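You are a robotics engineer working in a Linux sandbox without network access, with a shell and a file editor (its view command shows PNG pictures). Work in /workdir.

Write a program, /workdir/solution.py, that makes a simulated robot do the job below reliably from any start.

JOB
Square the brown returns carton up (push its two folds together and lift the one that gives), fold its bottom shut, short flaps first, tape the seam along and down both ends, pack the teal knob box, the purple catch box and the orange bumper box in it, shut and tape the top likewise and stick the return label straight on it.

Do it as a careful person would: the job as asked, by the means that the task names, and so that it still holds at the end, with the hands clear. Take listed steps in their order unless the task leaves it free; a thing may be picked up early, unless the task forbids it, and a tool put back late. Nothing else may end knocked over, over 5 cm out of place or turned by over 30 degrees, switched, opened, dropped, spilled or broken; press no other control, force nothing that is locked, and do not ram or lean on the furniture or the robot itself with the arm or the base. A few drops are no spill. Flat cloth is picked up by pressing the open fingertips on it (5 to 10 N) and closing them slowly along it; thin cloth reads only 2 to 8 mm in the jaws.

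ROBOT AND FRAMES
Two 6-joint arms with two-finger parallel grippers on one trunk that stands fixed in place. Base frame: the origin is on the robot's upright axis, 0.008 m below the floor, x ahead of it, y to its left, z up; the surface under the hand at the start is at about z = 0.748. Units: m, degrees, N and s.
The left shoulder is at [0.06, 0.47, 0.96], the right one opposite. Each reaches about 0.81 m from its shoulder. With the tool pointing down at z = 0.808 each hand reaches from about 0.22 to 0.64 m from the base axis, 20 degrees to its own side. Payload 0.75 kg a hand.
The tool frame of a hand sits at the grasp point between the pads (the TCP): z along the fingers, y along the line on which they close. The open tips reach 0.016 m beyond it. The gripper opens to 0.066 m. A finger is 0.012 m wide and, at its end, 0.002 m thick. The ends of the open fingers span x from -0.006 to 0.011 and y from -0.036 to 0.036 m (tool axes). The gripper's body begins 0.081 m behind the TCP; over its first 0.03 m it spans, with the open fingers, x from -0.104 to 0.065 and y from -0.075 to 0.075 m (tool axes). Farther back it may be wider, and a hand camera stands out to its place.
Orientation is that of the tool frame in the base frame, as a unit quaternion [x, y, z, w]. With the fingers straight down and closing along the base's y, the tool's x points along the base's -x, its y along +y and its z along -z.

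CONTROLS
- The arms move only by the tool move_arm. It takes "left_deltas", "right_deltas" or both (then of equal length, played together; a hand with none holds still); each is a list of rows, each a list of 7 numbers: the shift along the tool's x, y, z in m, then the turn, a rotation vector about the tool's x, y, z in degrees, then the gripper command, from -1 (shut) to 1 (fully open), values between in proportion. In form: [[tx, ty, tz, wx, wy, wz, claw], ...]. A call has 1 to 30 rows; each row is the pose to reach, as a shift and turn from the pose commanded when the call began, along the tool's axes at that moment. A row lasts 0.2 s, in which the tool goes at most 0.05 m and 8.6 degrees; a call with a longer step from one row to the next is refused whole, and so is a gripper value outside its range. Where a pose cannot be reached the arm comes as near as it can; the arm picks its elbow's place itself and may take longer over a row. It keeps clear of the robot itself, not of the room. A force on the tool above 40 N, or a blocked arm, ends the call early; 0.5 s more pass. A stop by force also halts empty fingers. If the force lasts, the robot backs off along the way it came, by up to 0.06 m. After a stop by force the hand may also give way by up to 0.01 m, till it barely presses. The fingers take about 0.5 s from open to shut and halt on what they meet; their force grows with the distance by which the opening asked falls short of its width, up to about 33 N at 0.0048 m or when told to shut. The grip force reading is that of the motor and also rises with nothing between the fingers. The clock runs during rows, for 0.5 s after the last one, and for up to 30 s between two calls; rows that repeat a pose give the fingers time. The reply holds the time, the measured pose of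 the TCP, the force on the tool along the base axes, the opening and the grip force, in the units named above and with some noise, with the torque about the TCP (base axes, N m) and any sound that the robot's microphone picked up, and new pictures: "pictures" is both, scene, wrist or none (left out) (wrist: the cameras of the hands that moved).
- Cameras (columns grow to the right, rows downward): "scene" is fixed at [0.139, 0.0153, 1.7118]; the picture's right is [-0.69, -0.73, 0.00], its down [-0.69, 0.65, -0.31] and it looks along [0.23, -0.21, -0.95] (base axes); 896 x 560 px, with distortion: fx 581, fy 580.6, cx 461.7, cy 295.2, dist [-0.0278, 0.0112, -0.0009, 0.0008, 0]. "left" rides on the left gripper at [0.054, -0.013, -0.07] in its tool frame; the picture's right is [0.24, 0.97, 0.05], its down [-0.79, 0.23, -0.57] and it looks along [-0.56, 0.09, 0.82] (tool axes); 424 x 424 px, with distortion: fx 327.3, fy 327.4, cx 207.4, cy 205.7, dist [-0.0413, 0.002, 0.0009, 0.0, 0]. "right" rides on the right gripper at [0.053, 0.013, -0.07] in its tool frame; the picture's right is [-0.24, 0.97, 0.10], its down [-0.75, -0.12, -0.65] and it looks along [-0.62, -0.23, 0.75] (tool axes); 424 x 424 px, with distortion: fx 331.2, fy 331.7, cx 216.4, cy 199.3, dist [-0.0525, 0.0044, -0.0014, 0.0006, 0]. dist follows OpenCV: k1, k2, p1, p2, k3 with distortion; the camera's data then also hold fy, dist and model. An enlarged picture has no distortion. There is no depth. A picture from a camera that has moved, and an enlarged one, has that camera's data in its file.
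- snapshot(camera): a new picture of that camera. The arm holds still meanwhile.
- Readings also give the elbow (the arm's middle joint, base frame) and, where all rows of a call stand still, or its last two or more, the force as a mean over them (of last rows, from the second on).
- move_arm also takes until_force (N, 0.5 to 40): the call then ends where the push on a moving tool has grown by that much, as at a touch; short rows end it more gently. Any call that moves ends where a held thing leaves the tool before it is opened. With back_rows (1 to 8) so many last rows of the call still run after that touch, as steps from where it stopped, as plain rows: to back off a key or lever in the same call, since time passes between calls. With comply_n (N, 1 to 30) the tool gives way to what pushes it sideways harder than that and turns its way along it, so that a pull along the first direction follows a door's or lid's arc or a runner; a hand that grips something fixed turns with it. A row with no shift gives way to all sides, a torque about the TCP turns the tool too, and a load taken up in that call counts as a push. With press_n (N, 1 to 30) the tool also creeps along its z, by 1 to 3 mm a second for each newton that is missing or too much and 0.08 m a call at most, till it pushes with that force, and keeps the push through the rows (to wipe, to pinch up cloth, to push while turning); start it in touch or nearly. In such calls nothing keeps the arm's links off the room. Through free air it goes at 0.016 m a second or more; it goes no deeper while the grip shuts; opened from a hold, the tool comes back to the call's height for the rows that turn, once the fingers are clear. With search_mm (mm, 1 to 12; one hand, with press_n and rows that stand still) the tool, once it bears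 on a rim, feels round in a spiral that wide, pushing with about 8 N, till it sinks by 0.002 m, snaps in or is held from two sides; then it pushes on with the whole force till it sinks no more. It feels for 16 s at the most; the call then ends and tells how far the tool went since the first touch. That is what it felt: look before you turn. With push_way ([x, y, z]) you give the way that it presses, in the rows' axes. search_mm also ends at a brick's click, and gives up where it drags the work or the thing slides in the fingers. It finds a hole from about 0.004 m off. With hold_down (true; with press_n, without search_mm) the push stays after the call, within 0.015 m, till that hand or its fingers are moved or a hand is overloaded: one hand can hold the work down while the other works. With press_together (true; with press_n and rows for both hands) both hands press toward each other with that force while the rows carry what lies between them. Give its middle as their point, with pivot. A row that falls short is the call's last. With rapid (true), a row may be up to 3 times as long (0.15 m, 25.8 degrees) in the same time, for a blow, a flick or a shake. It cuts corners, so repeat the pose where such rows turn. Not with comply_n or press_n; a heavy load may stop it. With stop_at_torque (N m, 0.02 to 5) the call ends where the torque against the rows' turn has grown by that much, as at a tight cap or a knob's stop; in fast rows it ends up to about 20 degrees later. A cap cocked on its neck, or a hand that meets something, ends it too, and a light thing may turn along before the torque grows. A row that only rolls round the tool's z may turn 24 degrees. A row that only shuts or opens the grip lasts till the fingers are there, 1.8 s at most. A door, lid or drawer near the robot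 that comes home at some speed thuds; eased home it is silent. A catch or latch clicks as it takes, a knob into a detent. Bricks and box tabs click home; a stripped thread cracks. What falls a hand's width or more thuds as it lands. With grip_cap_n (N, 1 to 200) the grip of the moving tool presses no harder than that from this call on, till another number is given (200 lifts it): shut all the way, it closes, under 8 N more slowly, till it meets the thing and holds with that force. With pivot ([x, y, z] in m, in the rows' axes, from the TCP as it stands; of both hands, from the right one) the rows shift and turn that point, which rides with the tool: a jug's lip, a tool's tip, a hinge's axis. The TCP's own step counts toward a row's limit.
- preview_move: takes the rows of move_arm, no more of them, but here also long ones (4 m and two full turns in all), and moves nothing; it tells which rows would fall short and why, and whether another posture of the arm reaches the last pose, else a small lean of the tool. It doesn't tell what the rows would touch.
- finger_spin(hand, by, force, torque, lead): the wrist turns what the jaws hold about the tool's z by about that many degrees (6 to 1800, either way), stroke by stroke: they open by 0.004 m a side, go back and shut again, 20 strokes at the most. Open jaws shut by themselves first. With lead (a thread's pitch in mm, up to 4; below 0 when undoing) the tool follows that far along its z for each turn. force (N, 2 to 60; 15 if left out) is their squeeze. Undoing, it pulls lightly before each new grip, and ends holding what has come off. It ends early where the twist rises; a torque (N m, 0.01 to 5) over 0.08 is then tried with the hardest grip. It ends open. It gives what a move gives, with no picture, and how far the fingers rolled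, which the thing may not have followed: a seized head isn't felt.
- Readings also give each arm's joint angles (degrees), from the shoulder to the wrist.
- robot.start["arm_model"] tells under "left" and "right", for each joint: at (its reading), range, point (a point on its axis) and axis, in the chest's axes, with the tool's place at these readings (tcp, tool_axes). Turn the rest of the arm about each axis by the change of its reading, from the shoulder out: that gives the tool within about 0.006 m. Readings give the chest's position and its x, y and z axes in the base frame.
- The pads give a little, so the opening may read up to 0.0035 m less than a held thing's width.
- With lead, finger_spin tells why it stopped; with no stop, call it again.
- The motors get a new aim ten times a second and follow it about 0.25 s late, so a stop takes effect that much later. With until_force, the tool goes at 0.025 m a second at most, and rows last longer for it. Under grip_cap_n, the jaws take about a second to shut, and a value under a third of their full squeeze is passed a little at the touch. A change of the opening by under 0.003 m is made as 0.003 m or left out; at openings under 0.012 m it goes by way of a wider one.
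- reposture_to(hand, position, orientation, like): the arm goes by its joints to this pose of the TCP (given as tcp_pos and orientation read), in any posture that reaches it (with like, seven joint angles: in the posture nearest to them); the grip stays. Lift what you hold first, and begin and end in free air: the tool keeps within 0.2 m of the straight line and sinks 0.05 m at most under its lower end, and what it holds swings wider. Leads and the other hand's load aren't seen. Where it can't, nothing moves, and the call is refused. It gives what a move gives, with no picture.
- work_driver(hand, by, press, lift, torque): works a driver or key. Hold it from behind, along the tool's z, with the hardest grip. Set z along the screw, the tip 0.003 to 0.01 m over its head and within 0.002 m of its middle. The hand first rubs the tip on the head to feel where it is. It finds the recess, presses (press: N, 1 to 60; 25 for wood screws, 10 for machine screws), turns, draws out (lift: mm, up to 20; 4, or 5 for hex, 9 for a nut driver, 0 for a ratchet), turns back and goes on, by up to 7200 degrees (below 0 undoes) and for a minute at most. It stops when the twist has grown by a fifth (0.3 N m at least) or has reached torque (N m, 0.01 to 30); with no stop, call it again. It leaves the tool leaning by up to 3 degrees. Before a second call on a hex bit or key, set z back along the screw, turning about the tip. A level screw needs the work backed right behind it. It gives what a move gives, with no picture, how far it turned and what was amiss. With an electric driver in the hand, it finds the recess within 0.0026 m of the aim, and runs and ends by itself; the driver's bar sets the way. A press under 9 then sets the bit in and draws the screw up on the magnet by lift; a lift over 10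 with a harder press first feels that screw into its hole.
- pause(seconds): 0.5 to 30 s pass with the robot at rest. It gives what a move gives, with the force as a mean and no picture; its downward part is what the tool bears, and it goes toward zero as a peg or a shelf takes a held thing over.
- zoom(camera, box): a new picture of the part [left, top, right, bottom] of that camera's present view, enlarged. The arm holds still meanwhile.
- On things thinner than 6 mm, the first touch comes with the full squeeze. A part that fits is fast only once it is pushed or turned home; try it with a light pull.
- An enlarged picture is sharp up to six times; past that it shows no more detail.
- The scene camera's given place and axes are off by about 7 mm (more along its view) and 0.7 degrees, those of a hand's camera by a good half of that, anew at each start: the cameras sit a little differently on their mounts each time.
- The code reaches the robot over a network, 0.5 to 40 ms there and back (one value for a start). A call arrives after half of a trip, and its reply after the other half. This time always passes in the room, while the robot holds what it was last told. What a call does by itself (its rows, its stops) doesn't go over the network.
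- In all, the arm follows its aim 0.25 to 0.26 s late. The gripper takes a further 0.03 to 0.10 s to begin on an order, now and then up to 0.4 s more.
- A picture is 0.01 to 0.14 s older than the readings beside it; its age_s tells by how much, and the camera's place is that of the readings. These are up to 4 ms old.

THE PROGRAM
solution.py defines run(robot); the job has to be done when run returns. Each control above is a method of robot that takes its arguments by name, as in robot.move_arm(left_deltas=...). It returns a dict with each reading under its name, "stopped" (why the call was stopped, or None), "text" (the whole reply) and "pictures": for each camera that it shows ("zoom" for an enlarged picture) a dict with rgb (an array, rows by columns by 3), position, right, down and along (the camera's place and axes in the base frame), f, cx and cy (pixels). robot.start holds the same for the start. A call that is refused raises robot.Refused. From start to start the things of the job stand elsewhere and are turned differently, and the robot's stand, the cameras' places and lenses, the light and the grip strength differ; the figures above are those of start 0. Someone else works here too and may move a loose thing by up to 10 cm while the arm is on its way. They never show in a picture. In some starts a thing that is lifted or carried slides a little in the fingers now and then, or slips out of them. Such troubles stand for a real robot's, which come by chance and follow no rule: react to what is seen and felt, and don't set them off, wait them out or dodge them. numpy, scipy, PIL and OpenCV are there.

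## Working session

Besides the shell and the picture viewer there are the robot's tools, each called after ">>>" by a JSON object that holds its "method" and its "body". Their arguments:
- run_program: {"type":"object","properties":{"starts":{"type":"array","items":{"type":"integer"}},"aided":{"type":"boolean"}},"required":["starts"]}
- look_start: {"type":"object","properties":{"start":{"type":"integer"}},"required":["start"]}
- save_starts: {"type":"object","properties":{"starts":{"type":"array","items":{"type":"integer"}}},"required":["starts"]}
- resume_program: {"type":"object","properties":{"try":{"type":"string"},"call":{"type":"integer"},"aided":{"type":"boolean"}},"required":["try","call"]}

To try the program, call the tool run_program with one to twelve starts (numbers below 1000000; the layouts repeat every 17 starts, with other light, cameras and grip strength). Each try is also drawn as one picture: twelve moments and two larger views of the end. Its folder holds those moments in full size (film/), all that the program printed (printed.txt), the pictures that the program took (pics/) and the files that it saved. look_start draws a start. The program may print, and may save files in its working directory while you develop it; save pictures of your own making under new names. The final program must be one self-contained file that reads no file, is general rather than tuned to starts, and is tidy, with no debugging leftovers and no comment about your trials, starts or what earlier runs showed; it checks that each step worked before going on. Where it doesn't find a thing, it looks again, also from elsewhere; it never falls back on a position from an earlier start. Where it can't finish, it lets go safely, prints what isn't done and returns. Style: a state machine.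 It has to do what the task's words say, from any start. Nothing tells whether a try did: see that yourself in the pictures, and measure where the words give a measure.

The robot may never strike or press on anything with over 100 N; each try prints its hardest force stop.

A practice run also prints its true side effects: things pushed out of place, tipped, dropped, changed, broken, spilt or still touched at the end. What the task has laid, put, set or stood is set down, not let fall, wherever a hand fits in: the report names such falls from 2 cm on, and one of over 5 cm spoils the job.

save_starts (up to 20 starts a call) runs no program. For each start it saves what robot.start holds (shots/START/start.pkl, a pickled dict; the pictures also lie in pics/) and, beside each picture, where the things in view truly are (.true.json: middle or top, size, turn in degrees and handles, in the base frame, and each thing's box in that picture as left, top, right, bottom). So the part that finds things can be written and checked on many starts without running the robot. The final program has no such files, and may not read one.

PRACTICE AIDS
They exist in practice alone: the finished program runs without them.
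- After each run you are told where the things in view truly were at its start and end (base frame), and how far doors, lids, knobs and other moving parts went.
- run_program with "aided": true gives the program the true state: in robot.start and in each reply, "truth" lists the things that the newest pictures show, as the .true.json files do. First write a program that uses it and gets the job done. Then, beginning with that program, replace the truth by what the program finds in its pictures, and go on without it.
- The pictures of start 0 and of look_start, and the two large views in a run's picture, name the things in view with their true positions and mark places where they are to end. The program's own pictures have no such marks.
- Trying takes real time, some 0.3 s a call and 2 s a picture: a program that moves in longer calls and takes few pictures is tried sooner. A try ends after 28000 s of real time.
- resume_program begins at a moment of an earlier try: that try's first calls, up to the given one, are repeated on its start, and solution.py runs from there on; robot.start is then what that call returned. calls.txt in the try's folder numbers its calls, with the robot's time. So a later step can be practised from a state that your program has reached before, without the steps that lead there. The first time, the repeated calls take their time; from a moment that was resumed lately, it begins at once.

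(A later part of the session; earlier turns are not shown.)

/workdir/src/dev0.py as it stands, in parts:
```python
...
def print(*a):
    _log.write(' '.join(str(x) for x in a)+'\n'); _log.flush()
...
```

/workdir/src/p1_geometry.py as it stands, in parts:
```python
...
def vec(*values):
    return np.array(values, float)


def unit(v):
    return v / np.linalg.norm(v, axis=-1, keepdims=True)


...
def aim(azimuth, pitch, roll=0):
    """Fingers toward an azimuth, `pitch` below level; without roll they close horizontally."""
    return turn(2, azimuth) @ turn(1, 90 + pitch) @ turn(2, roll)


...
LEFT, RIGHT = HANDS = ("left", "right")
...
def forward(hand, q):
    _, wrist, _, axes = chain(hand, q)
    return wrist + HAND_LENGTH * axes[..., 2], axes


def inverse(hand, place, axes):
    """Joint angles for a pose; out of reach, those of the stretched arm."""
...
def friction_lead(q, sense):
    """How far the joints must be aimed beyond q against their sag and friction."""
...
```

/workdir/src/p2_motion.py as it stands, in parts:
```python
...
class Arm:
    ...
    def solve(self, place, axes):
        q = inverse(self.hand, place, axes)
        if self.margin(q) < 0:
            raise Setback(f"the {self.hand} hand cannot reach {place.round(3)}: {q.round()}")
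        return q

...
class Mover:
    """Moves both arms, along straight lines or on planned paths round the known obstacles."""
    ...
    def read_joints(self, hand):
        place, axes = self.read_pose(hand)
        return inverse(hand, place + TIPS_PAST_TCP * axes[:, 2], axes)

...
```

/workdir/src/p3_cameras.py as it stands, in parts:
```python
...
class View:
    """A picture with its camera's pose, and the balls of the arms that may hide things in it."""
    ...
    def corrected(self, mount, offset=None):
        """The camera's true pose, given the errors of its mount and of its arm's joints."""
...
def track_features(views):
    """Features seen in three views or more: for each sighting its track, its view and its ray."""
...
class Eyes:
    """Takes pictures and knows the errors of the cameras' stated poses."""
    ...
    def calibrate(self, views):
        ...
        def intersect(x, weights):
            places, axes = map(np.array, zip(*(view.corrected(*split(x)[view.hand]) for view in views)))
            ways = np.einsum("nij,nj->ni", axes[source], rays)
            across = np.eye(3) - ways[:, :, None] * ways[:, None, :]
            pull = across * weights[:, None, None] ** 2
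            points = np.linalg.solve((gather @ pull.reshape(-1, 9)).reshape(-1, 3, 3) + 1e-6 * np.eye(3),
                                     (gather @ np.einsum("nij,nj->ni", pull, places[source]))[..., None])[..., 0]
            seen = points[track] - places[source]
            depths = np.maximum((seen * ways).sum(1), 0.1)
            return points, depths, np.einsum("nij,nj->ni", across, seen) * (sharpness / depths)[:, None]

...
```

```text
truly, at the start (base frame, m): teal knob box middle [0.315, 0.145, 0.754], turned 77.0 degrees; brown returns carton inside top [0.28, -0.194, 0.815], turned -87.0 degrees; purple catch box middle [0.398, 0.051, 0.753], turned 78.0 degrees; orange bumper box middle [0.281, 0.025, 0.751], turned -21.0 degrees; return label middle [0.514, 0.051, 0.812], turned -90.0 degrees; door panel middle [0.311, 0.254, 0.751], turned -9.0 degrees; door panel middle [0.449, 0.227, 0.751], turned -8.0 degrees; brown returns carton back wall middle [0.332, -0.341, 0.747], turned to 178.0 degrees (shut 90.0, open 0.0); brown returns carton back top flap middle [0.421, -0.337, 0.747], turned to 0.0 degrees (shut 90.0, open 0.0); label feeder middle [0.54, 0.051, 0.774], turned -90.0 degrees; brown returns carton back bottom flap middle [0.243, -0.346, 0.747], turned to 0.0 degrees (shut 90.0, open 0.0); brown returns carton left wall middle [0.323, -0.157, 0.745], turned to 2.0 degrees (shut 90.0, open 0.0); brown returns carton front top flap middle [0.413, -0.187, 0.738], turned to 0.0 degrees (shut 90.0, open 0.0); brown returns carton left top flap middle [0.407, -0.152, 0.745], turned to 0.0 degrees (shut 90.0, open 0.0); brown returns carton front bottom flap middle [0.236, -0.196, 0.738], turned to 0.0 degrees (shut 90.0, open 0.0);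 brown returns carton left bottom flap middle [0.238, -0.161, 0.745], turned to 0.0 degrees (shut 90.0, open 0.0)
truly, at the end (base frame, m): brown returns carton middle [0.324, -0.192, 0.738], turned -87.0 degrees; teal knob box middle [0.315, 0.145, 0.754], turned 77.0 degrees; brown returns carton inside top [0.28, -0.194, 0.815], turned -87.0 degrees; purple catch box middle [0.398, 0.051, 0.753], turned 78.0 degrees; orange bumper box middle [0.281, 0.025, 0.751], turned -21.0 degrees; return label middle [0.514, 0.051, 0.812], turned -90.0 degrees; red tape gun middle [0.345, -0.519, 0.765], turned -9.0 degrees; locking bar middle [0.365, 0.572, 0.746], turned -98.0 degrees; brown returns carton back bottom flap middle [0.243, -0.346, 0.747], turned to 0.0 degrees (shut 90.0, open 0.0); plain stile middle [0.43, 0.337, 0.747], turned 175.0 degrees; door panel middle [0.311, 0.254, 0.751], turned -9.0 degrees; brown returns carton back wall middle [0.332, -0.341, 0.747], turned to 178.0 degrees (shut 90.0, open 0.0); brown returns carton right top flap middle [0.419, -0.372, 0.741], turned to -0.0 degrees (shut 90.0, open 0.0); brown returns carton back top flap middle [0.421, -0.337, 0.747], turned to 0.0 degrees (shut 90.0, open 0.0); door panel middle [0.449, 0.227, 0.751], turned -8.0 degrees
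truly, parts that move: brown returns carton back wall turns from 90 (shut) to 0 (open) degrees: 178 at the start, 178 to 178 on the way, 178 at the end; brown returns carton back top flap turns from 90 (shut) to 0 (open) degrees: 0 at the start, 0 to 0 on the way, 0 at the end; brown returns carton back bottom flap turns from 90 (shut) to 0 (open) degrees: 0 at the start, 0 to 0 on the way, 0 at the end; brown returns carton left wall turns from 90 (shut) to 0 (open) degrees: 2 at the start, 2 to 2 on the way, 2 at the end; brown returns carton front top flap turns from 90 (shut) to 0 (open) degrees: 0 at the start, 0 to 0 on the way, 0 at the end; brown returns carton left top flap turns from 90 (shut) to 0 (open) degrees: 0 at the start, 0 to 0 on the way, 0 at the end; brown returns carton front bottom flap turns from 90 (shut) to 0 (open) degrees: 0 at the start, 0 to 0 on the way, 0 at the end; brown returns carton left bottom flap turns from 90 (shut) to 0 (open) degrees: 0 at the start, 0 to 0 on the way, 0 at the end

start 7: the program ran to its end; ended at 45 s after 28 calls; force stops 0; side effects: none; picture: runs/048_start7/film.png
truly, at the start (base frame, m): brown returns carton middle [0.413, -0.122, 0.738], turned -74.0 degrees; teal knob box middle [0.402, 0.063, 0.754], turned 118.0 degrees; brown returns carton inside top [0.371, -0.135, 0.815], turned -74.0 degrees; purple catch box middle [0.505, 0.095, 0.753], turned -105.0 degrees; orange bumper box middle [0.451, 0.188, 0.751], turned -95.0 degrees; return label middle [0.665, 0.141, 0.812], turned -98.0 degrees; brown returns carton left bottom flap middle [0.322, -0.113, 0.745], turned to 0.0 degrees (shut 90.0, open 0.0); brown returns carton front bottom flap middle [0.328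, -0.148, 0.738], turned to 0.0 degrees (shut 90.0, open 0.0); brown returns carton left wall middle [0.403, -0.089, 0.745], turned to 2.0 degrees (shut 90.0, open 0.0); door panel middle [0.425, 0.292, 0.752], turned -2.0 degrees; brown returns carton back bottom flap middle [0.371, -0.291, 0.747], turned to 0.0 degrees (shut 90.0, open 0.0); brown returns carton left top flap middle [0.485, -0.065, 0.745], turned to 0.0 degrees (shut 90.0, open 0.0); brown returns carton back wall middle [0.456, -0.266, 0.747], turned to 178.0 degrees (shut 90.0, open 0.0); brown returns carton front top flap middle [0.499, -0.097, 0.738], turned to 0.0 degrees (shut 90.0, open 0.0); brown returns carton back top flap middle [0.541, -0.241, 0.747], turned to 0.0 degrees (shut 90.0, open 0.0); door panel middle [0.57, 0.275, 0.752], turned -16.0 degrees
truly, at the end (base frame, m): brown returns carton middle [0.413, -0.122, 0.738], turned -74.0 degrees; teal knob box middle [0.402, 0.063, 0.754], turned 118.0 degrees; brown returns carton inside top [0.371, -0.135, 0.815], turned -74.0 degrees; purple catch box middle [0.505, 0.095, 0.753], turned -105.0 degrees; orange bumper box middle [0.451, 0.188, 0.751], turned -95.0 degrees; return label middle [0.665, 0.141, 0.812], turned -98.0 degrees; brown returns carton back bottom flap middle [0.371, -0.291, 0.747], turned to 0.0 degrees (shut 90.0, open 0.0); red tape gun middle [0.49, -0.476, 0.765], turned 43.0 degrees; door panel middle [0.425, 0.292, 0.752], turned -2.0 degrees; locking bar middle [0.416, 0.649, 0.746], turned -85.0 degrees; brown returns carton back wall middle [0.456, -0.266, 0.747], turned to 178.0 degrees (shut 90.0, open 0.0); brown returns carton front bottom flap middle [0.328, -0.148, 0.738], turned to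 0.0 degrees (shut 90.0, open 0.0)
truly, parts that move: brown returns carton left bottom flap turns from 90 (shut) to 0 (open) degrees: 0 at the start, 0 to 0 on the way, 0 at the end; brown returns carton front bottom flap turns from 90 (shut) to 0 (open) degrees: 0 at the start, 0 to 0 on the way, 0 at the end; brown returns carton left wall turns from 90 (shut) to 0 (open) degrees: 2 at the start, 2 to 2 on the way, 2 at the end; brown returns carton back bottom flap turns from 90 (shut) to 0 (open) degrees: 0 at the start, 0 to 0 on the way, 0 at the end; brown returns carton left top flap turns from 90 (shut) to 0 (open) degrees: 0 at the start, 0 to 0 on the way, 0 at the end; brown returns carton back wall turns from 90 (shut) to 0 (open) degrees: 178 at the start, 178 to 178 on the way, 178 at the end; brown returns carton front top flap turns from 90 (shut) to 0 (open) degrees: 0 at the start, 0 to 0 on the way, 0 at the end; brown returns carton back top flap turns from 90 (shut) to 0 (open) degrees: 0 at the start, 0 to 0 on the way, 0 at the end

start 9: the program ran to its end; ended at 45 s after 28 calls; force stops 0; side effects: none; picture: runs/048_start9/film.png
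truly, at the start (base frame, m): brown returns carton middle [0.319, -0.143, 0.752], turned -79.0 degrees; teal knob box middle [0.265, 0.038, 0.768], turned 31.0 degrees; brown returns carton inside top [0.275, -0.151, 0.828], turned -79.0 degrees; purple catch box middle [0.44, 0.148, 0.767], turned -107.0 degrees; orange bumper box middle [0.31, 0.184, 0.765], turned -117.0 degrees; return label middle [0.561, 0.104, 0.825], turned -99.0 degrees; brown returns carton left top flap middle [0.396, -0.093, 0.758], turned to 0.0 degrees (shut 90.0, open 0.0); brown returns carton left wall middle [0.312, -0.109, 0.758], turned to 2.0 degrees (shut 90.0, open 0.0); door panel middle [0.321, 0.315, 0.765], turned -19.0 degrees; brown returns carton front top flap middle [0.406, -0.126, 0.752], turned to 0.0 degrees (shut 90.0, open 0.0); label feeder middle [0.587, 0.1, 0.787], turned -99.0 degrees; brown returns carton left bottom flap middle [0.229, -0.124, 0.758], turned to 0.0 degrees (shut 90.0, open 0.0); door panel middle [0.487, 0.284, 0.765], turned -31.0 degrees; brown returns carton front bottom flap middle [0.232, -0.16, 0.752], turned to 0.0 degrees (shut 90.0, open 0.0); brown returns carton back wall middle [0.347, -0.29, 0.761], turned to 178.0 degrees (shut 90.0, open 0.0); brown returns carton back bottom flap middle [0.26, -0.307, 0.761], turned to 0.0 degrees (shut 90.0, open 0.0)
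truly, at the end (base frame, m): brown returns carton middle [0.319, -0.143, 0.752], turned -79.0 degrees; teal knob box middle [0.265, 0.038, 0.768], turned 31.0 degrees; brown returns carton inside top [0.275, -0.151, 0.828], turned -79.0 degrees; purple catch box middle [0.44, 0.148, 0.767], turned -107.0 degrees; orange bumper box middle [0.31, 0.184, 0.765], turned -117.0 degrees; return label middle [0.561, 0.104, 0.825], turned -99.0 degrees; red tape gun middle [0.388, -0.492, 0.779], turned 31.0 degrees; brown returns carton right bottom flap middle [0.27, -0.341, 0.754], turned to -0.0 degrees (shut 90.0, open 0.0); door panel middle [0.321, 0.315, 0.765], turned -19.0 degrees; brown returns carton back bottom flap middle [0.26, -0.307, 0.761], turned to 0.0 degrees (shut 90.0, open 0.0); brown returns carton right wall middle [0.354, -0.325, 0.754], turned to 2.0 degrees (shut 90.0, open 0.0); brown returns carton back wall middle [0.347, -0.29, 0.761], turned to 178.0 degrees (shut 90.0, open 0.0); plain stile middle [0.472, 0.406, 0.759], turned 163.0 degrees; brown returns carton back top flap middle [0.434, -0.274, 0.761], turned to 0.0 degrees (shut 90.0, open 0.0); door panel middle [0.487, 0.284, 0.765], turned -31.0 degrees; brown returns carton front bottom flap middle [0.232, -0.16, 0.752], turned to 0.0 degrees (shut 90.0, open 0.0)
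truly, parts that move: brown returns carton left top flap turns from 90 (shut) to 0 (open) degrees: 0 at the start, 0 to 0 on the way, 0 at the end; brown returns carton left wall turns from 90 (shut) to 0 (open) degrees: 2 at the start, 2 to 2 on the way, 2 at the end; brown returns carton front top flap turns from 90 (shut) to 0 (open) degrees: 0 at the start, 0 to 0 on the way, 0 at the end; brown returns carton left bottom flap turns from 90 (shut) to 0 (open) degrees: 0 at the start, 0 to 0 on the way, 0 at the end; brown returns carton front bottom flap turns from 90 (shut) to 0 (open) degrees: 0 at the start, 0 to 0 on the way, 0 at the end; brown returns carton back wall turns from 90 (shut) to 0 (open) degrees: 178 at the start, 178 to 178 on the way, 178 at the end; brown returns carton back bottom flap turns from 90 (shut) to 0 (open) degrees: 0 at the start, 0 to 0 on the way, 0 at the end; brown returns carton back top flap turns from 90 (shut) to 0 (open) degrees: 0 at the start, 0 to 0 on the way, 0 at the end

start 44: the program ran to its end; ended at 44 s after 28 calls; force stops 0; side effects: none; picture: runs/048_start44/film.png
truly, at the start (base frame, m): teal knob box middle [0.402, 0.041, 0.764], turned 4.0 degrees; brown returns carton inside top [0.488, -0.126, 0.825], turned -105.0 degrees; purple catch box middle [0.544, 0.079, 0.763], turned -51.0 degrees; orange bumper box middle [0.406, 0.161, 0.761], turned -22.0 degrees; return label middle [0.656, 0.113, 0.822], turned -89.0 degrees; door panel middle [0.396, 0.278, 0.762], turned -9.0 degrees; brown returns carton back bottom flap middle [0.406, -0.259, 0.758], turned to 0.0 degrees (shut 90.0, open 0.0); brown returns carton front bottom flap middle [0.445, -0.114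, 0.748], turned to 0.0 degrees (shut 90.0, open 0.0); brown returns carton left bottom flap middle [0.458, -0.081, 0.755], turned to 0.0 degrees (shut 90.0, open 0.0); brown returns carton back wall middle [0.492, -0.282, 0.758], turned to 178.0 degrees (shut 90.0, open 0.0); door panel middle [0.546, 0.284, 0.762], turned 4.0 degrees; brown returns carton left wall middle [0.54, -0.103, 0.755], turned to 2.0 degrees (shut 90.0, open 0.0); plain stile middle [0.507, 0.386, 0.757], turned -177.0 degrees; brown returns carton back top flap middle [0.577, -0.305, 0.758], turned to 0.0 degrees (shut 90.0, open 0.0)
truly, at the end (base frame, m): teal knob box middle [0.402, 0.041, 0.764], turned 4.0 degrees; brown returns carton inside top [0.488, -0.126, 0.825], turned -105.0 degrees; purple catch box middle [0.544, 0.079, 0.763], turned -51.0 degrees; orange bumper box middle [0.406, 0.161, 0.761], turned -22.0 degrees; return label middle [0.656, 0.113, 0.822], turned -89.0 degrees; locking bar middle [0.367, 0.644, 0.756], turned -90.0 degrees; door panel middle [0.396, 0.278, 0.762], turned -9.0 degrees; plain stile middle [0.507, 0.386, 0.757], turned -177.0 degrees; door panel middle [0.546, 0.284, 0.762], turned 4.0 degrees
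truly, parts that move: brown returns carton back bottom flap turns from 90 (shut) to 0 (open) degrees: 0 at the start, 0 to 0 on the way, 0 at the end; brown returns carton front bottom flap turns from 90 (shut) to 0 (open) degrees: 0 at the start, 0 to 0 on the way, 0 at the end; brown returns carton left bottom flap turns from 90 (shut) to 0 (open) degrees: 0 at the start, 0 to 0 on the way, 0 at the end; brown returns carton back wall turns from 90 (shut) to 0 (open) degrees: 178 at the start, 178 to 178 on the way, 178 at the end; brown returns carton left wall turns from 90 (shut) to 0 (open) degrees: 2 at the start, 2 to 2 on the way, 2 at the end; brown returns carton back top flap turns from 90 (shut) to 0 (open) degrees: 0 at the start, 0 to 0 on the way, 0 at the end; brown returns carton right bottom flap turns from 90 (shut) to 0 (open) degrees: -0 at the start, -0 to -0 on the way, -0 at the end; brown returns carton right wall turns from 90 (shut) to 0 (open) degrees: 2 at the start, 2 to 2 on the way, 2 at the end

start 12: the program ran to its end; ended at 44 s after 28 calls; force stops 0; side effects: none; picture: runs/048_start12/film.png
truly, at the start (base frame, m): brown returns carton middle [0.362, -0.17, 0.744], turned -81.0 degrees; teal knob box middle [0.317, 0.003, 0.76], turned -27.0 degrees; brown returns carton inside top [0.318, -0.177, 0.82], turned -81.0 degrees; purple catch box middle [0.426, 0.005, 0.759], turned 91.0 degrees; orange bumper box middle [0.33, 0.119, 0.757], turned -157.0 degrees; return label middle [0.581, 0.072, 0.817], turned -84.0 degrees; brown returns carton back wall middle [0.386, -0.318, 0.753], turned to 178.0 degrees (shut 90.0, open 0.0); door panel middle [0.326, 0.207, 0.757], turned 4.0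 degrees; brown returns carton back bottom flap middle [0.298, -0.332, 0.753], turned to 0.0 degrees (shut 90.0, open 0.0); brown returns carton back top flap middle [0.474, -0.303, 0.753], turned to 0.0 degrees (shut 90.0, open 0.0); brown returns carton front bottom flap middle [0.274, -0.184, 0.744], turned to 0.0 degrees (shut 90.0, open 0.0); brown returns carton left wall middle [0.356, -0.135, 0.75], turned to 2.0 degrees (shut 90.0, open 0.0); brown returns carton left bottom flap middle [0.273, -0.149, 0.75], turned to 0.0 degrees (shut 90.0, open 0.0); brown returns carton front top flap middle [0.45, -0.155, 0.744], turned to 0.0 degrees (shut 90.0, open 0.0); brown returns carton left top flap middle [0.44, -0.121, 0.75], turned to 0.0 degrees (shut 90.0, open 0.0); door panel middle [0.474, 0.215, 0.757], turned 15.0 degrees
truly, at the end (base frame, m): brown returns carton middle [0.362, -0.17, 0.744], turned -81.0 degrees; teal knob box middle [0.317, 0.003, 0.76], turned -27.0 degrees; brown returns carton inside top [0.318, -0.177, 0.82], turned -81.0 degrees; purple catch box middle [0.426, 0.005, 0.759], turned 91.0 degrees; orange bumper box middle [0.33, 0.119, 0.757], turned -157.0 degrees; return label middle [0.581, 0.072, 0.817], turned -84.0 degrees; locking bar middle [0.28, 0.5, 0.751], turned -91.0 degrees; brown returns carton right bottom flap middle [0.308, -0.366, 0.746], turned to -0.0 degrees (shut 90.0, open 0.0); red tape gun middle [0.462, -0.511, 0.771], turned -8.0 degrees; brown returns carton back bottom flap middle [0.298, -0.332, 0.753], turned to 0.0 degrees (shut 90.0, open 0.0); plain stile middle [0.429, 0.314, 0.752], turned -176.0 degrees; brown returns carton right wall middle [0.392, -0.352, 0.746], turned to 2.0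 degrees (shut 90.0, open 0.0); door panel middle [0.326, 0.207, 0.757], turned 4.0 degrees; brown returns carton back wall middle [0.386, -0.318, 0.753], turned to 178.0 degrees (shut 90.0, open 0.0); brown returns carton right top flap middle [0.476, -0.339, 0.746], turned to -0.0 degrees (shut 90.0, open 0.0); door panel middle [0.474, 0.215, 0.757], turned 15.0 degrees
truly, parts that move: brown returns carton back wall turns from 90 (shut) to 0 (open) degrees: 178 at the start, 178 to 178 on the way, 178 at the end; brown returns carton back bottom flap turns from 90 (shut) to 0 (open) degrees: 0 at the start, 0 to 0 on the way, 0 at the end; brown returns carton back top flap turns from 90 (shut) to 0 (open) degrees: 0 at the start, 0 to 0 on the way, 0 at the end; brown returns carton front bottom flap turns from 90 (shut) to 0 (open) degrees: 0 at the start, 0 to 0 on the way, 0 at the end; brown returns carton left wall turns from 90 (shut) to 0 (open) degrees: 2 at the start, 2 to 2 on the way, 2 at the end; brown returns carton left bottom flap turns from 90 (shut) to 0 (open) degrees: 0 at the start, 0 to 0 on the way, 0 at the end; brown returns carton front top flap turns from 90 (shut) to 0 (open) degrees: 0 at the start, 0 to 0 on the way, 0 at the end; brown returns carton left top flap turns from 90 (shut) to 0 (open) degrees: 0 at the start, 0 to 0 on the way, 0 at the end

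start 15: the program ran to its end; ended at 44 s after 28 calls; force stops 0; side effects: none; picture: runs/048_start15/film.png
truly, at the start (base frame, m): brown returns carton middle [0.355, -0.209, 0.735], turned -89.0 degrees; teal knob box middle [0.283, -0.061, 0.752], turned -6.0 degrees; brown returns carton inside top [0.31, -0.21, 0.812], turned -89.0 degrees; purple catch box middle [0.351, 0.066, 0.751], turned 96.0 degrees; orange bumper box middle [0.232, 0.035, 0.749], turned 102.0 degrees; return label middle [0.474, 0.025, 0.808], turned -89.0 degrees; brown returns carton back wall middle [0.359, -0.358, 0.744], turned to 178.0 degrees (shut 90.0, open 0.0); brown returns carton left wall middle [0.354, -0.173, 0.742], turned to 2.0 degrees (shut 90.0, open 0.0); brown returns carton back bottom flap middle [0.27, -0.361, 0.744], turned to 0.0 degrees (shut 90.0, open 0.0); brown returns carton back top flap middle [0.448, -0.356, 0.744], turned to 0.0 degrees (shut 90.0, open 0.0); brown returns carton front bottom flap middle [0.266, -0.211, 0.735], turned to 0.0 degrees (shut 90.0, open 0.0); brown returns carton front top flap middle [0.444, -0.206, 0.735], turned to 0.0 degrees (shut 90.0, open 0.0); brown returns carton left bottom flap middle [0.269, -0.176, 0.742], turned to 0.0 degrees (shut 90.0, open 0.0); brown returns carton left top flap middle [0.439, -0.171, 0.742], turned to 0.0 degrees (shut 90.0, open 0.0); label feeder middle [0.5, 0.025, 0.771], turned -89.0 degrees; door panel middle [0.4, 0.201, 0.748], turned 2.0 degrees
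truly, at the end (base frame, m): brown returns carton middle [0.355, -0.209, 0.735], turned -89.0 degrees; teal knob box middle [0.283, -0.061, 0.752], turned -6.0 degrees; brown returns carton inside top [0.31, -0.21, 0.812], turned -89.0 degrees; purple catch box middle [0.351, 0.066, 0.751], turned 96.0 degrees; orange bumper box middle [0.232, 0.035, 0.749], turned 102.0 degrees; return label middle [0.474, 0.025, 0.808], turned -89.0 degrees; locking bar middle [0.237, 0.554, 0.743], turned -85.0 degrees; red tape gun middle [0.386, -0.567, 0.762], turned 34.0 degrees; brown returns carton right bottom flap middle [0.275, -0.396, 0.738], turned to -0.0 degrees (shut 90.0, open 0.0); brown returns carton back bottom flap middle [0.27, -0.361, 0.744], turned to 0.0 degrees (shut 90.0, open 0.0); brown returns carton right wall middle [0.36, -0.394, 0.738], turned to 2.0 degrees (shut 90.0, open 0.0); plain stile middle [0.367, 0.292, 0.743], turned -179.0 degrees; brown returns carton back wall middle [0.359, -0.358, 0.744], turned to 178.0 degrees (shut 90.0, open 0.0); brown returns carton back top flap middle [0.448, -0.356, 0.744], turned to 0.0 degrees (shut 90.0, open 0.0); door panel middle [0.26, 0.189, 0.748], turned 1.0 degrees; door panel middle [0.4, 0.201, 0.748], turned 2.0 degrees
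truly, parts that move: brown returns carton back wall turns from 90 (shut) to 0 (open) degrees: 178 at the start, 178 to 178 on the way, 178 at the end; brown returns carton left wall turns from 90 (shut) to 0 (open) degrees: 2 at the start, 2 to 2 on the way, 2 at the end; brown returns carton back bottom flap turns from 90 (shut) to 0 (open) degrees: 0 at the start, 0 to 0 on the way, 0 at the end; brown returns carton back top flap turns from 90 (shut) to 0 (open) degrees: 0 at the start, 0 to 0 on the way, 0 at the end; brown returns carton front bottom flap turns from 90 (shut) to 0 (open) degrees: 0 at the start, 0 to 0 on the way, 0 at the end; brown returns carton front top flap turns from 90 (shut) to 0 (open) degrees: 0 at the start, 0 to 0 on the way, 0 at the end; brown returns carton left bottom flap turns from 90 (shut) to 0 (open) degrees: 0 at the start, 0 to 0 on the way, 0 at the end; brown returns carton left top flap turns from 90 (shut) to 0 (open) degrees: 0 at the start, 0 to 0 on the way, 0 at the end
```

```bash
cd /workdir; for r in $(ls -d runs/* | tail -12); do echo $r; cut -c1-140 $r/log.txt; done
```

```text
runs/048_start102
[28 45] calib [ 76  42  98  43 122  67  40  76  37  74  70  47  46  33 179 197 103] 0.354 [ 0.002 -0.001 -0.002 -0.154 -0.021 -0.077] [array
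[28 45] cpu 9.921 wall 61.09 Mon Jan  4 23:09:01 2027
[28 45] [ 0  0  0  0  0  0  0  0  0  0  0  0  0  0  0  0  0  0  0  0  0  0  0  0  1  0  4  6 23 23 13  1  1  1  0  0  0  5  4 17 26  0  0  1
runs/048_start103
[28 44] calib [139  38 142  34 194  41 127  61 116  83 190  67  77  52 164 172 105] 0.3827 [ 0.004 -0.005 -0.008  0.559 -0.009 -0.46 ] [arra
[28 44] cpu 12.87 wall 68.39 Mon Jan  4 23:09:52 2027
[28 44] [ 0  0  0  0  0  0  0  0  0  0  0  1  1  5 10 17 25  8  9  7  5  2  6  7  2  4  8 18 13  6  1  1  1  2  0  0  1  1  0  0  0  1  1  2
runs/048_start12
[28 44] calib [72 64 30 86 68 79 45 55 26 54 53 84 14 93 56 97 72] 0.4356 [-0.002 -0.    -0.002  0.47   0.067  0.067] [array([ 0.721, -0.104
[28 44] cpu 8.86 wall 67.48 Mon Jan  4 23:09:50 2027
[28 44] [ 0  0  0  0  0  0  0  0  0  0  0  0  0  0  0  0  0  0  3  3 15 48 25  7  1  3  0  1  1  0  1  0  1 10 10  3  1  1  2  1  0  0  0  0
runs/048_start15
[28 44] calib [156  44 154  43 179  44  93 128 134 117 103 103  98 109 175 214 110] 0.3947 [ 0.009  0.001 -0.009  0.189  0.753 -0.451] [arra
[28 44] cpu 14.32 wall 69.13 Mon Jan  4 23:09:09 2027
[28 44] [ 0  0  0  0  2  5 21 28 38 32 19 20 10  6  3  1  0  2  4  1  1  2  4 13  4  1  0  0  0  0  2  0  0  0  0  0  1  0  0  0  0  0  0  1
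runs/048_start3
[28 45] calib [ 61  19  80  34  77  21  52  57  44  65  48  42  42  26  98 121  62] 0.4598 [ 0.003 -0.004  0.008 -0.225  0.191 -0.735] [arra
[28 45] cpu 10.84 wall 75.83 Mon Jan  4 23:09:38 2027
[28 45] [ 0  0  0  0  0  0  0  1  0  0  0  0  0  2  1  0  2  5 15 13  4  4  5  1  1  1  0  1  0  0  0  2  8  4  1  1  0  0  0  0  0  0  0  1
runs/048_start36
[28 45] calib [ 31  61  35  57  22  45  62  89  26  62  18  67  43  65 115 181  99] 0.389 [-0.002  0.009 -0.004 -0.118 -0.175  0.026] [array
[28 45] cpu 13.23 wall 73.61 Mon Jan  4 23:09:16 2027
[28 45] [ 0  0  0  0  0  0  0  0  0  0  0  0  1  0  0  0  0  0  0  0  0  3  2  6 20 24 14  2  8  2  1  1  4  0  1  3 12 32 13  1  1  2  1  1
runs/048_start4
[28 44] calib [ 29  26  76  68  57  56  74  53  30  60   7  47  78  24 146 184  86] 0.3843 [ 0.009 -0.001 -0.009 -0.311 -0.512  0.596] [arra
[28 44] cpu 10.8 wall 68.37 Mon Jan  4 23:09:51 2027
[28 44] [ 0  0  0  0  0  0  0  0  0  0  0  0  0  0  0  0  0  0  0  0  4 11 22 24 12  5  2  1  1  0  0  0  0  1  4  9  2  2  0  2  0  0  1  0
runs/048_start44
[28 44] calib [ 89  49  72  57 124  64  64  89  46  94  43 101  33  84 144 185  79] 0.3799 [-0.002 -0.007 -0.001 -0.715  0.441 -0.28 ] [arra
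[28 44] cpu 10.84 wall 74.27 Mon Jan  4 23:09:28 2027
[28 44] [ 0  0  0  0  0  0  0  0  0  0  0  0  0  0  0  0  0  0  0  0  0  2  1 14 27 25 10  1  3  6  1  2  3  5  9 17 12 22  9  0  2  2  1  1
runs/048_start5
[28 44] calib [119  77  45  53  99  59  53 131  38  86  80  75  20  58 141 153  83] 0.4229 [-0.005 -0.002 -0.005 -0.428 -0.079  1.073] [arra
[28 44] cpu 10.92 wall 70.95 Mon Jan  4 23:09:48 2027
[28 44] [ 0  0  0  0  0  0  0  0  0  0  0  0  0  0  2  1 12 21 21 11  5  3  3  3 11  3 17 12 23 24  3  2  1  1  0  0  1  1  0  0  0  0  0  0
runs/048_start6
[28 44] calib [142  44  87  57 175  26 110  91  79  92 128  93  23  44 155 246 106] 0.3407 [-0.001  0.001  0.003  0.9    0.089  0.489] [arra
[28 44] cpu 13.17 wall 81.81 Mon Jan  4 23:09:40 2027
[28 44] [ 0  0  0  0  0  0  0  0  0  0  1  1  0  5 15 34 55 25 10  6  2  1  2  0  1  1  0  6  6  3  1  1  0  1  0  0  0  0  0  0  0  0  0  0
runs/048_start7
[28 45] calib [101  82 109 119 145 122 113 126  92 116  61  96  63 136 143 233 122] 0.3561 [-0.002  0.005  0.005  0.267  0.02  -0.524] [arra
[28 45] cpu 12 wall 71.47 Mon Jan  4 23:09:14 2027
[28 45] [ 0  0  0  0  0  0  0  0  0  0  0  0  2  0  3  5 20 42 50 21 13  9  3  1  0  3  3  6  5 24 46 12  2  1  0  0  0  3  0  0  0  0  1  0
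runs/048_start9
[28 44] calib [ 78  18 107  30 104  29  63  61  18  65  51  59  62  16 123 149  49] 0.3577 [ 0.007 -0.001 -0.005 -0.201 -0.292 -0.311] [arra
[28 44] cpu 10.22 wall 77.92 Mon Jan  4 23:09:39 2027
[28 44] [ 0  0  0  0  0  0  0  0  0  0  0  0  0  0  0  0  0  0  0  0  0  1  1 10  6 12 18 18 16  5  1  0  0  0  0  1  0  1  0  1  3  8  4  0
```

```bash
cd /workdir
cat > off.py <<'E'
import glob,pickle,types,os,sys,time
for _f in sorted(glob.glob('/workdir/src/p[0-9]*.py')): exec(compile(open(_f).read(),_f,'exec'))
np.set_printoptions(precision=3,suppress=True,linewidth=200)
def LOG(*a): pass
def load(path):
    D,extra=pickle.load(open(path,'rb')); V=[]
    for d in D:
        v=View.__new__(View); v.__dict__.update(d); v.rgb=cv2.imdecode(d['rgb'],1); v.blurred={}; V.append(v)
    T={}
    for v in V: T.update(v.truth)
    return V,T,extra
def fake(V):
    m=Mover(types.SimpleNamespace(start=None))
    for a in m.arms.values(): a.q=np.zeros(6)
    e=Eyes.__new__(Eyes); e.mover=m; e.mount=np.zeros(6); e.overview=V[-1]; return m,e
def true_table(T):
    o=[T[k]['centre'][2]-d for k,d in(('c',.00175),('c back wall',.0108),('return label',.0751)) if k in T]+[T[k]['foot_top_z'][0] for k in T if 'box' in k]
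    return np.mean(o)
E
cat > /tmp/t1.py <<'E'
exec(open('/workdir/off.py').read())
import inspect
if not os.path.exists('/tmp/tr.pkl'):
    pickle.dump({f:track_features(load(f)[0]) for f in sorted(glob.glob('runs/048*/look*'))},open('/tmp/tr.pkl','wb'))
TR=pickle.load(open('/tmp/tr.pkl','rb'))
def ba(views,track,source,rays0,mode,x0=None,tols=(60,30,15,8,4,2,1.5,1,1,1)):
    spread=np.r_[[0.006]*3,[0.5]*3,([1,1,1,2,2,3]+[0.004]*3+[0.3]*3)*2]
    sharp=vec(*(500 if v.hand else 1500 for v in views))[source]; cam=np.array([(None,LEFT,RIGHT).index(v.hand) for v in views])[source]
    gather=coo_matrix((np.ones(len(track)),(track,np.arange(len(track))))).tocsr(); xy=rays0[:,:2]/rays0[:,2:]
    def inter(x,w):
        P=(x[:30]*spread).reshape(5,6); S={None:(P[0],),LEFT:(P[2],P[1]),RIGHT:(P[4],P[3])}; rays=rays0
        if mode=='f': rays=unit(np.c_[xy*(1+.01*x[30:33][cam])[:,None],np.ones(len(xy))])
        def pose(v):
            s=S[v.hand]
            if mode=='g' and v.hand: s=(s[0],s[1]+friction_lead(v.read_joints[v.hand],0)*x[30:36])
            return v.corrected(*s)
        pl,ax=map(np.array,zip(*map(pose,views))); ways=np.einsum('nij,nj->ni',ax[source],rays); ac=np.eye(3)-ways[:,:,None]*ways[:,None,:]; pull=ac*w[:,None,None]**2
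        pts=np.linalg.solve((gather@pull.reshape(-1,9)).reshape(-1,3,3)+1e-6*np.eye(3),(gather@np.einsum('nij,nj->ni',pull,pl[source]))[...,None])[...,0]
        seen=pts[track]-pl[source]; d=np.maximum((seen*ways).sum(1),.1); return pts,d,np.einsum('nij,nj->ni',ac,seen)*(sharp/d)[:,None]
    x=np.zeros(30+{'':0,'f':3,'g':6}[mode]); w=np.full(len(track),1000.)
    if x0 is not None: x[:30]=x0
    for tol in tols:
        for _ in range(3): pts,d,ms=inter(x,w); tr=1/np.sqrt(1+(ms**2).sum(1)/tol**2); w=tr*sharp/d
        x=least_squares(lambda x:np.r_[(inter(x,w)[2]*tr[:,None]).ravel(),.5*x],x,max_nfev=3,x_scale=10.).x
    return x,pts[np.bincount(track,tr>.6)>=3],np.log(1+(ms**2).sum(1)).sum()
def plane(P,zt):
    P=P[abs(P[:,2]-zt)<.009]; A=np.c_[np.ones(len(P)),P[:,0]-.42,P[:,1]+.1]; c=vec(np.median(P[:,2]),0,0)
    for s in (4,3,2,1,1,1): w=1/np.sqrt(1+((A@c-P[:,2])*1000/s)**2); c=np.linalg.lstsq(A*w[:,None],P[:,2]*w,rcond=None)[0]
    return (vec(c[0]-zt,c[1]*.2,c[2]*.3)*1000).round(1)
if __name__=='__main__':
  for f in list(TR)[:7]:
    V,T,_=load(f); zt=true_table(T); x,P,c=ba(V,*TR[f],''); o=[f[9:17],round(c),plane(P,zt)]
    for mode in 'fg':
        y,P,c=ba(V,*TR[f],mode,x,(4,2,1,1,1)); o+=[mode,round(c),plane(P,zt),y[30:].round(2)]
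    print(*o)
E
time python3 /tmp/t1.py
```

```text
start102 624 [0.1 0.3 0.9] f 622 [0.1 0.4 0.9] [-0.44 -0.22  0.01] g 622 [0.5 0.5 0.9] [-0.    0.   -0.28  0.1   0.07  0.  ]
start103 879 [ 3.1 -0.2 -0.8] f 872 [ 3.2 -0.  -0.8] [-0.78 -0.1  -0.76] g 876 [ 1.8 -0.5 -0.5] [ 0.    0.15  0.34 -0.04 -0.07  0.  ]
start12/ 610 [ 0.5 -0.6  0.2] f 612 [ 0.6 -0.7  0.2] [-0.3  -0.18 -0.36] g 608 [-1.  -1.1  0.2] [ 0.    0.14 -0.21 -0.14  0.04  0.  ]
start15/ 986 [-1.6 -2.  -0.9] f 980 [-1.7 -1.9 -0.9] [-1.23 -0.23 -0.38] g 971 [-3.4 -2.5 -0.7] [-0.    0.19 -0.64 -0.13 -0.06  0.  ]
start3/l 670 [-0.4 -1.2 -0.3] f 663 [-0.4 -1.6 -0.2] [-0.44 -0.38 -0.3 ] g 661 [-1.6 -1.4 -0.8] [0.   0.15 0.23 0.02 0.17 0.  ]
start36/ 584 [2.9 0.3 1.4] f 575 [2.9 0.3 1.3] [-0.27 -0.37 -0.25] g 576 [2.7 0.4 1.2] [ 0.    0.07 -0.49  0.05  0.15  0.  ]
start4/l 676 [ 0.3 -0.4 -0.3] f 676 [ 0.2 -0.3 -0.4] [-1.17 -0.06 -0.4 ] g 676 [-0.8 -0.6 -0.2] [ 0.    0.07 -0.14 -0.14  0.01  0.  ]
real	1m35.373s
user	2m24.509s
sys	0m4.337s
```

```bash
cd /workdir; export OMP_NUM_THREADS=1 OPENBLAS_NUM_THREADS=1; python3 - <<'E'
s=open('/tmp/t1.py').read()
s=s.replace("    return x,pts[","""    f=lambda x:(inter(x,w)[2]*tr[:,None]).ravel()
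    sel=(np.bincount(track,tr>.6)>=3)&(pts[:,2]<.8)&(abs(pts[:,1]+.05)<.3)&(pts[:,2]>.7)
    def g(x):
        P=(x[:30]*spread).reshape(5,6); c=inter(x,w)[0][sel].mean(0)
        return np.r_[c,forward(LEFT,inverse(LEFT,vec(.38,.05,.76),aim(-90,55,-90))+P[1])[0]-c,forward(RIGHT,inverse(RIGHT,vec(.38,-.3,.76),aim(90,55,90))+P[3])[0]-c]*1000
    E=np.eye(30)*1e-4; J=np.array([(f(x+e)-f(x))*1e4 for e in E]).T/.4; G=np.array([(g(x+e)-g(x))*1e4 for e in E]).T
    for k in (1,(4/.25)**2):
        pr=np.ones(30); pr[[12,13,14,24,25,26]]=k; C=np.linalg.inv(J.T@J+np.diag(pr)); print(np.sqrt(np.diag(G@C@G.T)).round(1),end=' ')
    print((x*spread)[[12,13,14,24,25,26]]*1000)
    return x,pts[""")
exec(s[:s.index("if __name__")])
for f in list(TR)[:6]: V,T,_=load(f); ba(V,*TR[f],'')
o=[]
for f in list(TR)[:2]:
    V,T,_=load(f)
    for h in HANDS:
        im=np.max([v.rgb for v in V if v.hand==h],0); o.append(cv2.resize(im[130:290,40:400,::-1],None,fx=2.5,fy=2.5,interpolation=cv2.INTER_CUBIC))
cv2.imwrite('v/a.jpg',np.vstack([np.hstack(o[:2]),np.hstack(o[2:])]))
E
```

```text
[0.2 0.1 0.2 0.1 0.1 0.1 0.1 0.1 0.1] [0.1 0.1 0.2 0.1 0.1 0.1 0.1 0.1 0.1] [ 2.653  0.976 -2.252  1.559 -0.173 -1.739]
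[0.1 0.1 0.2 0.1 0.1 0.1 0.1 0.1 0.1] [0.1 0.1 0.2 0.1 0.1 0.1 0.1 0.1 0.1] [-1.458  4.061  5.153 -1.487  0.157  2.415]
[0.2 0.2 0.2 0.1 0.1 0.1 0.1 0.1 0.1] [0.2 0.2 0.2 0.1 0.1 0.1 0.1 0.1 0.1] [ 0.054 -1.526 -4.224  0.865  6.634  5.522]
[0.1 0.1 0.2 0.1 0.1 0.1 0.1 0.1 0.1] [0.1 0.1 0.2 0.1 0.1 0.1 0.1 0.1 0.1] [ 6.047 -1.223 -0.877 -0.274  4.255 -3.012]
[0.2 0.2 0.3 0.1 0.1 0.1 0.1 0.1 0.2] [0.2 0.2 0.3 0.1 0.1 0.1 0.1 0.1 0.1] [ 3.289  2.352 -5.194  4.117  1.067 -5.236]
[0.2 0.2 0.2 0.1 0.1 0.1 0.1 0.1 0.1] [0.2 0.2 0.2 0.1 0.1 0.1 0.1 0.1 0.1] [ 2.164  2.1   -8.073  1.354  3.91   0.357]
```

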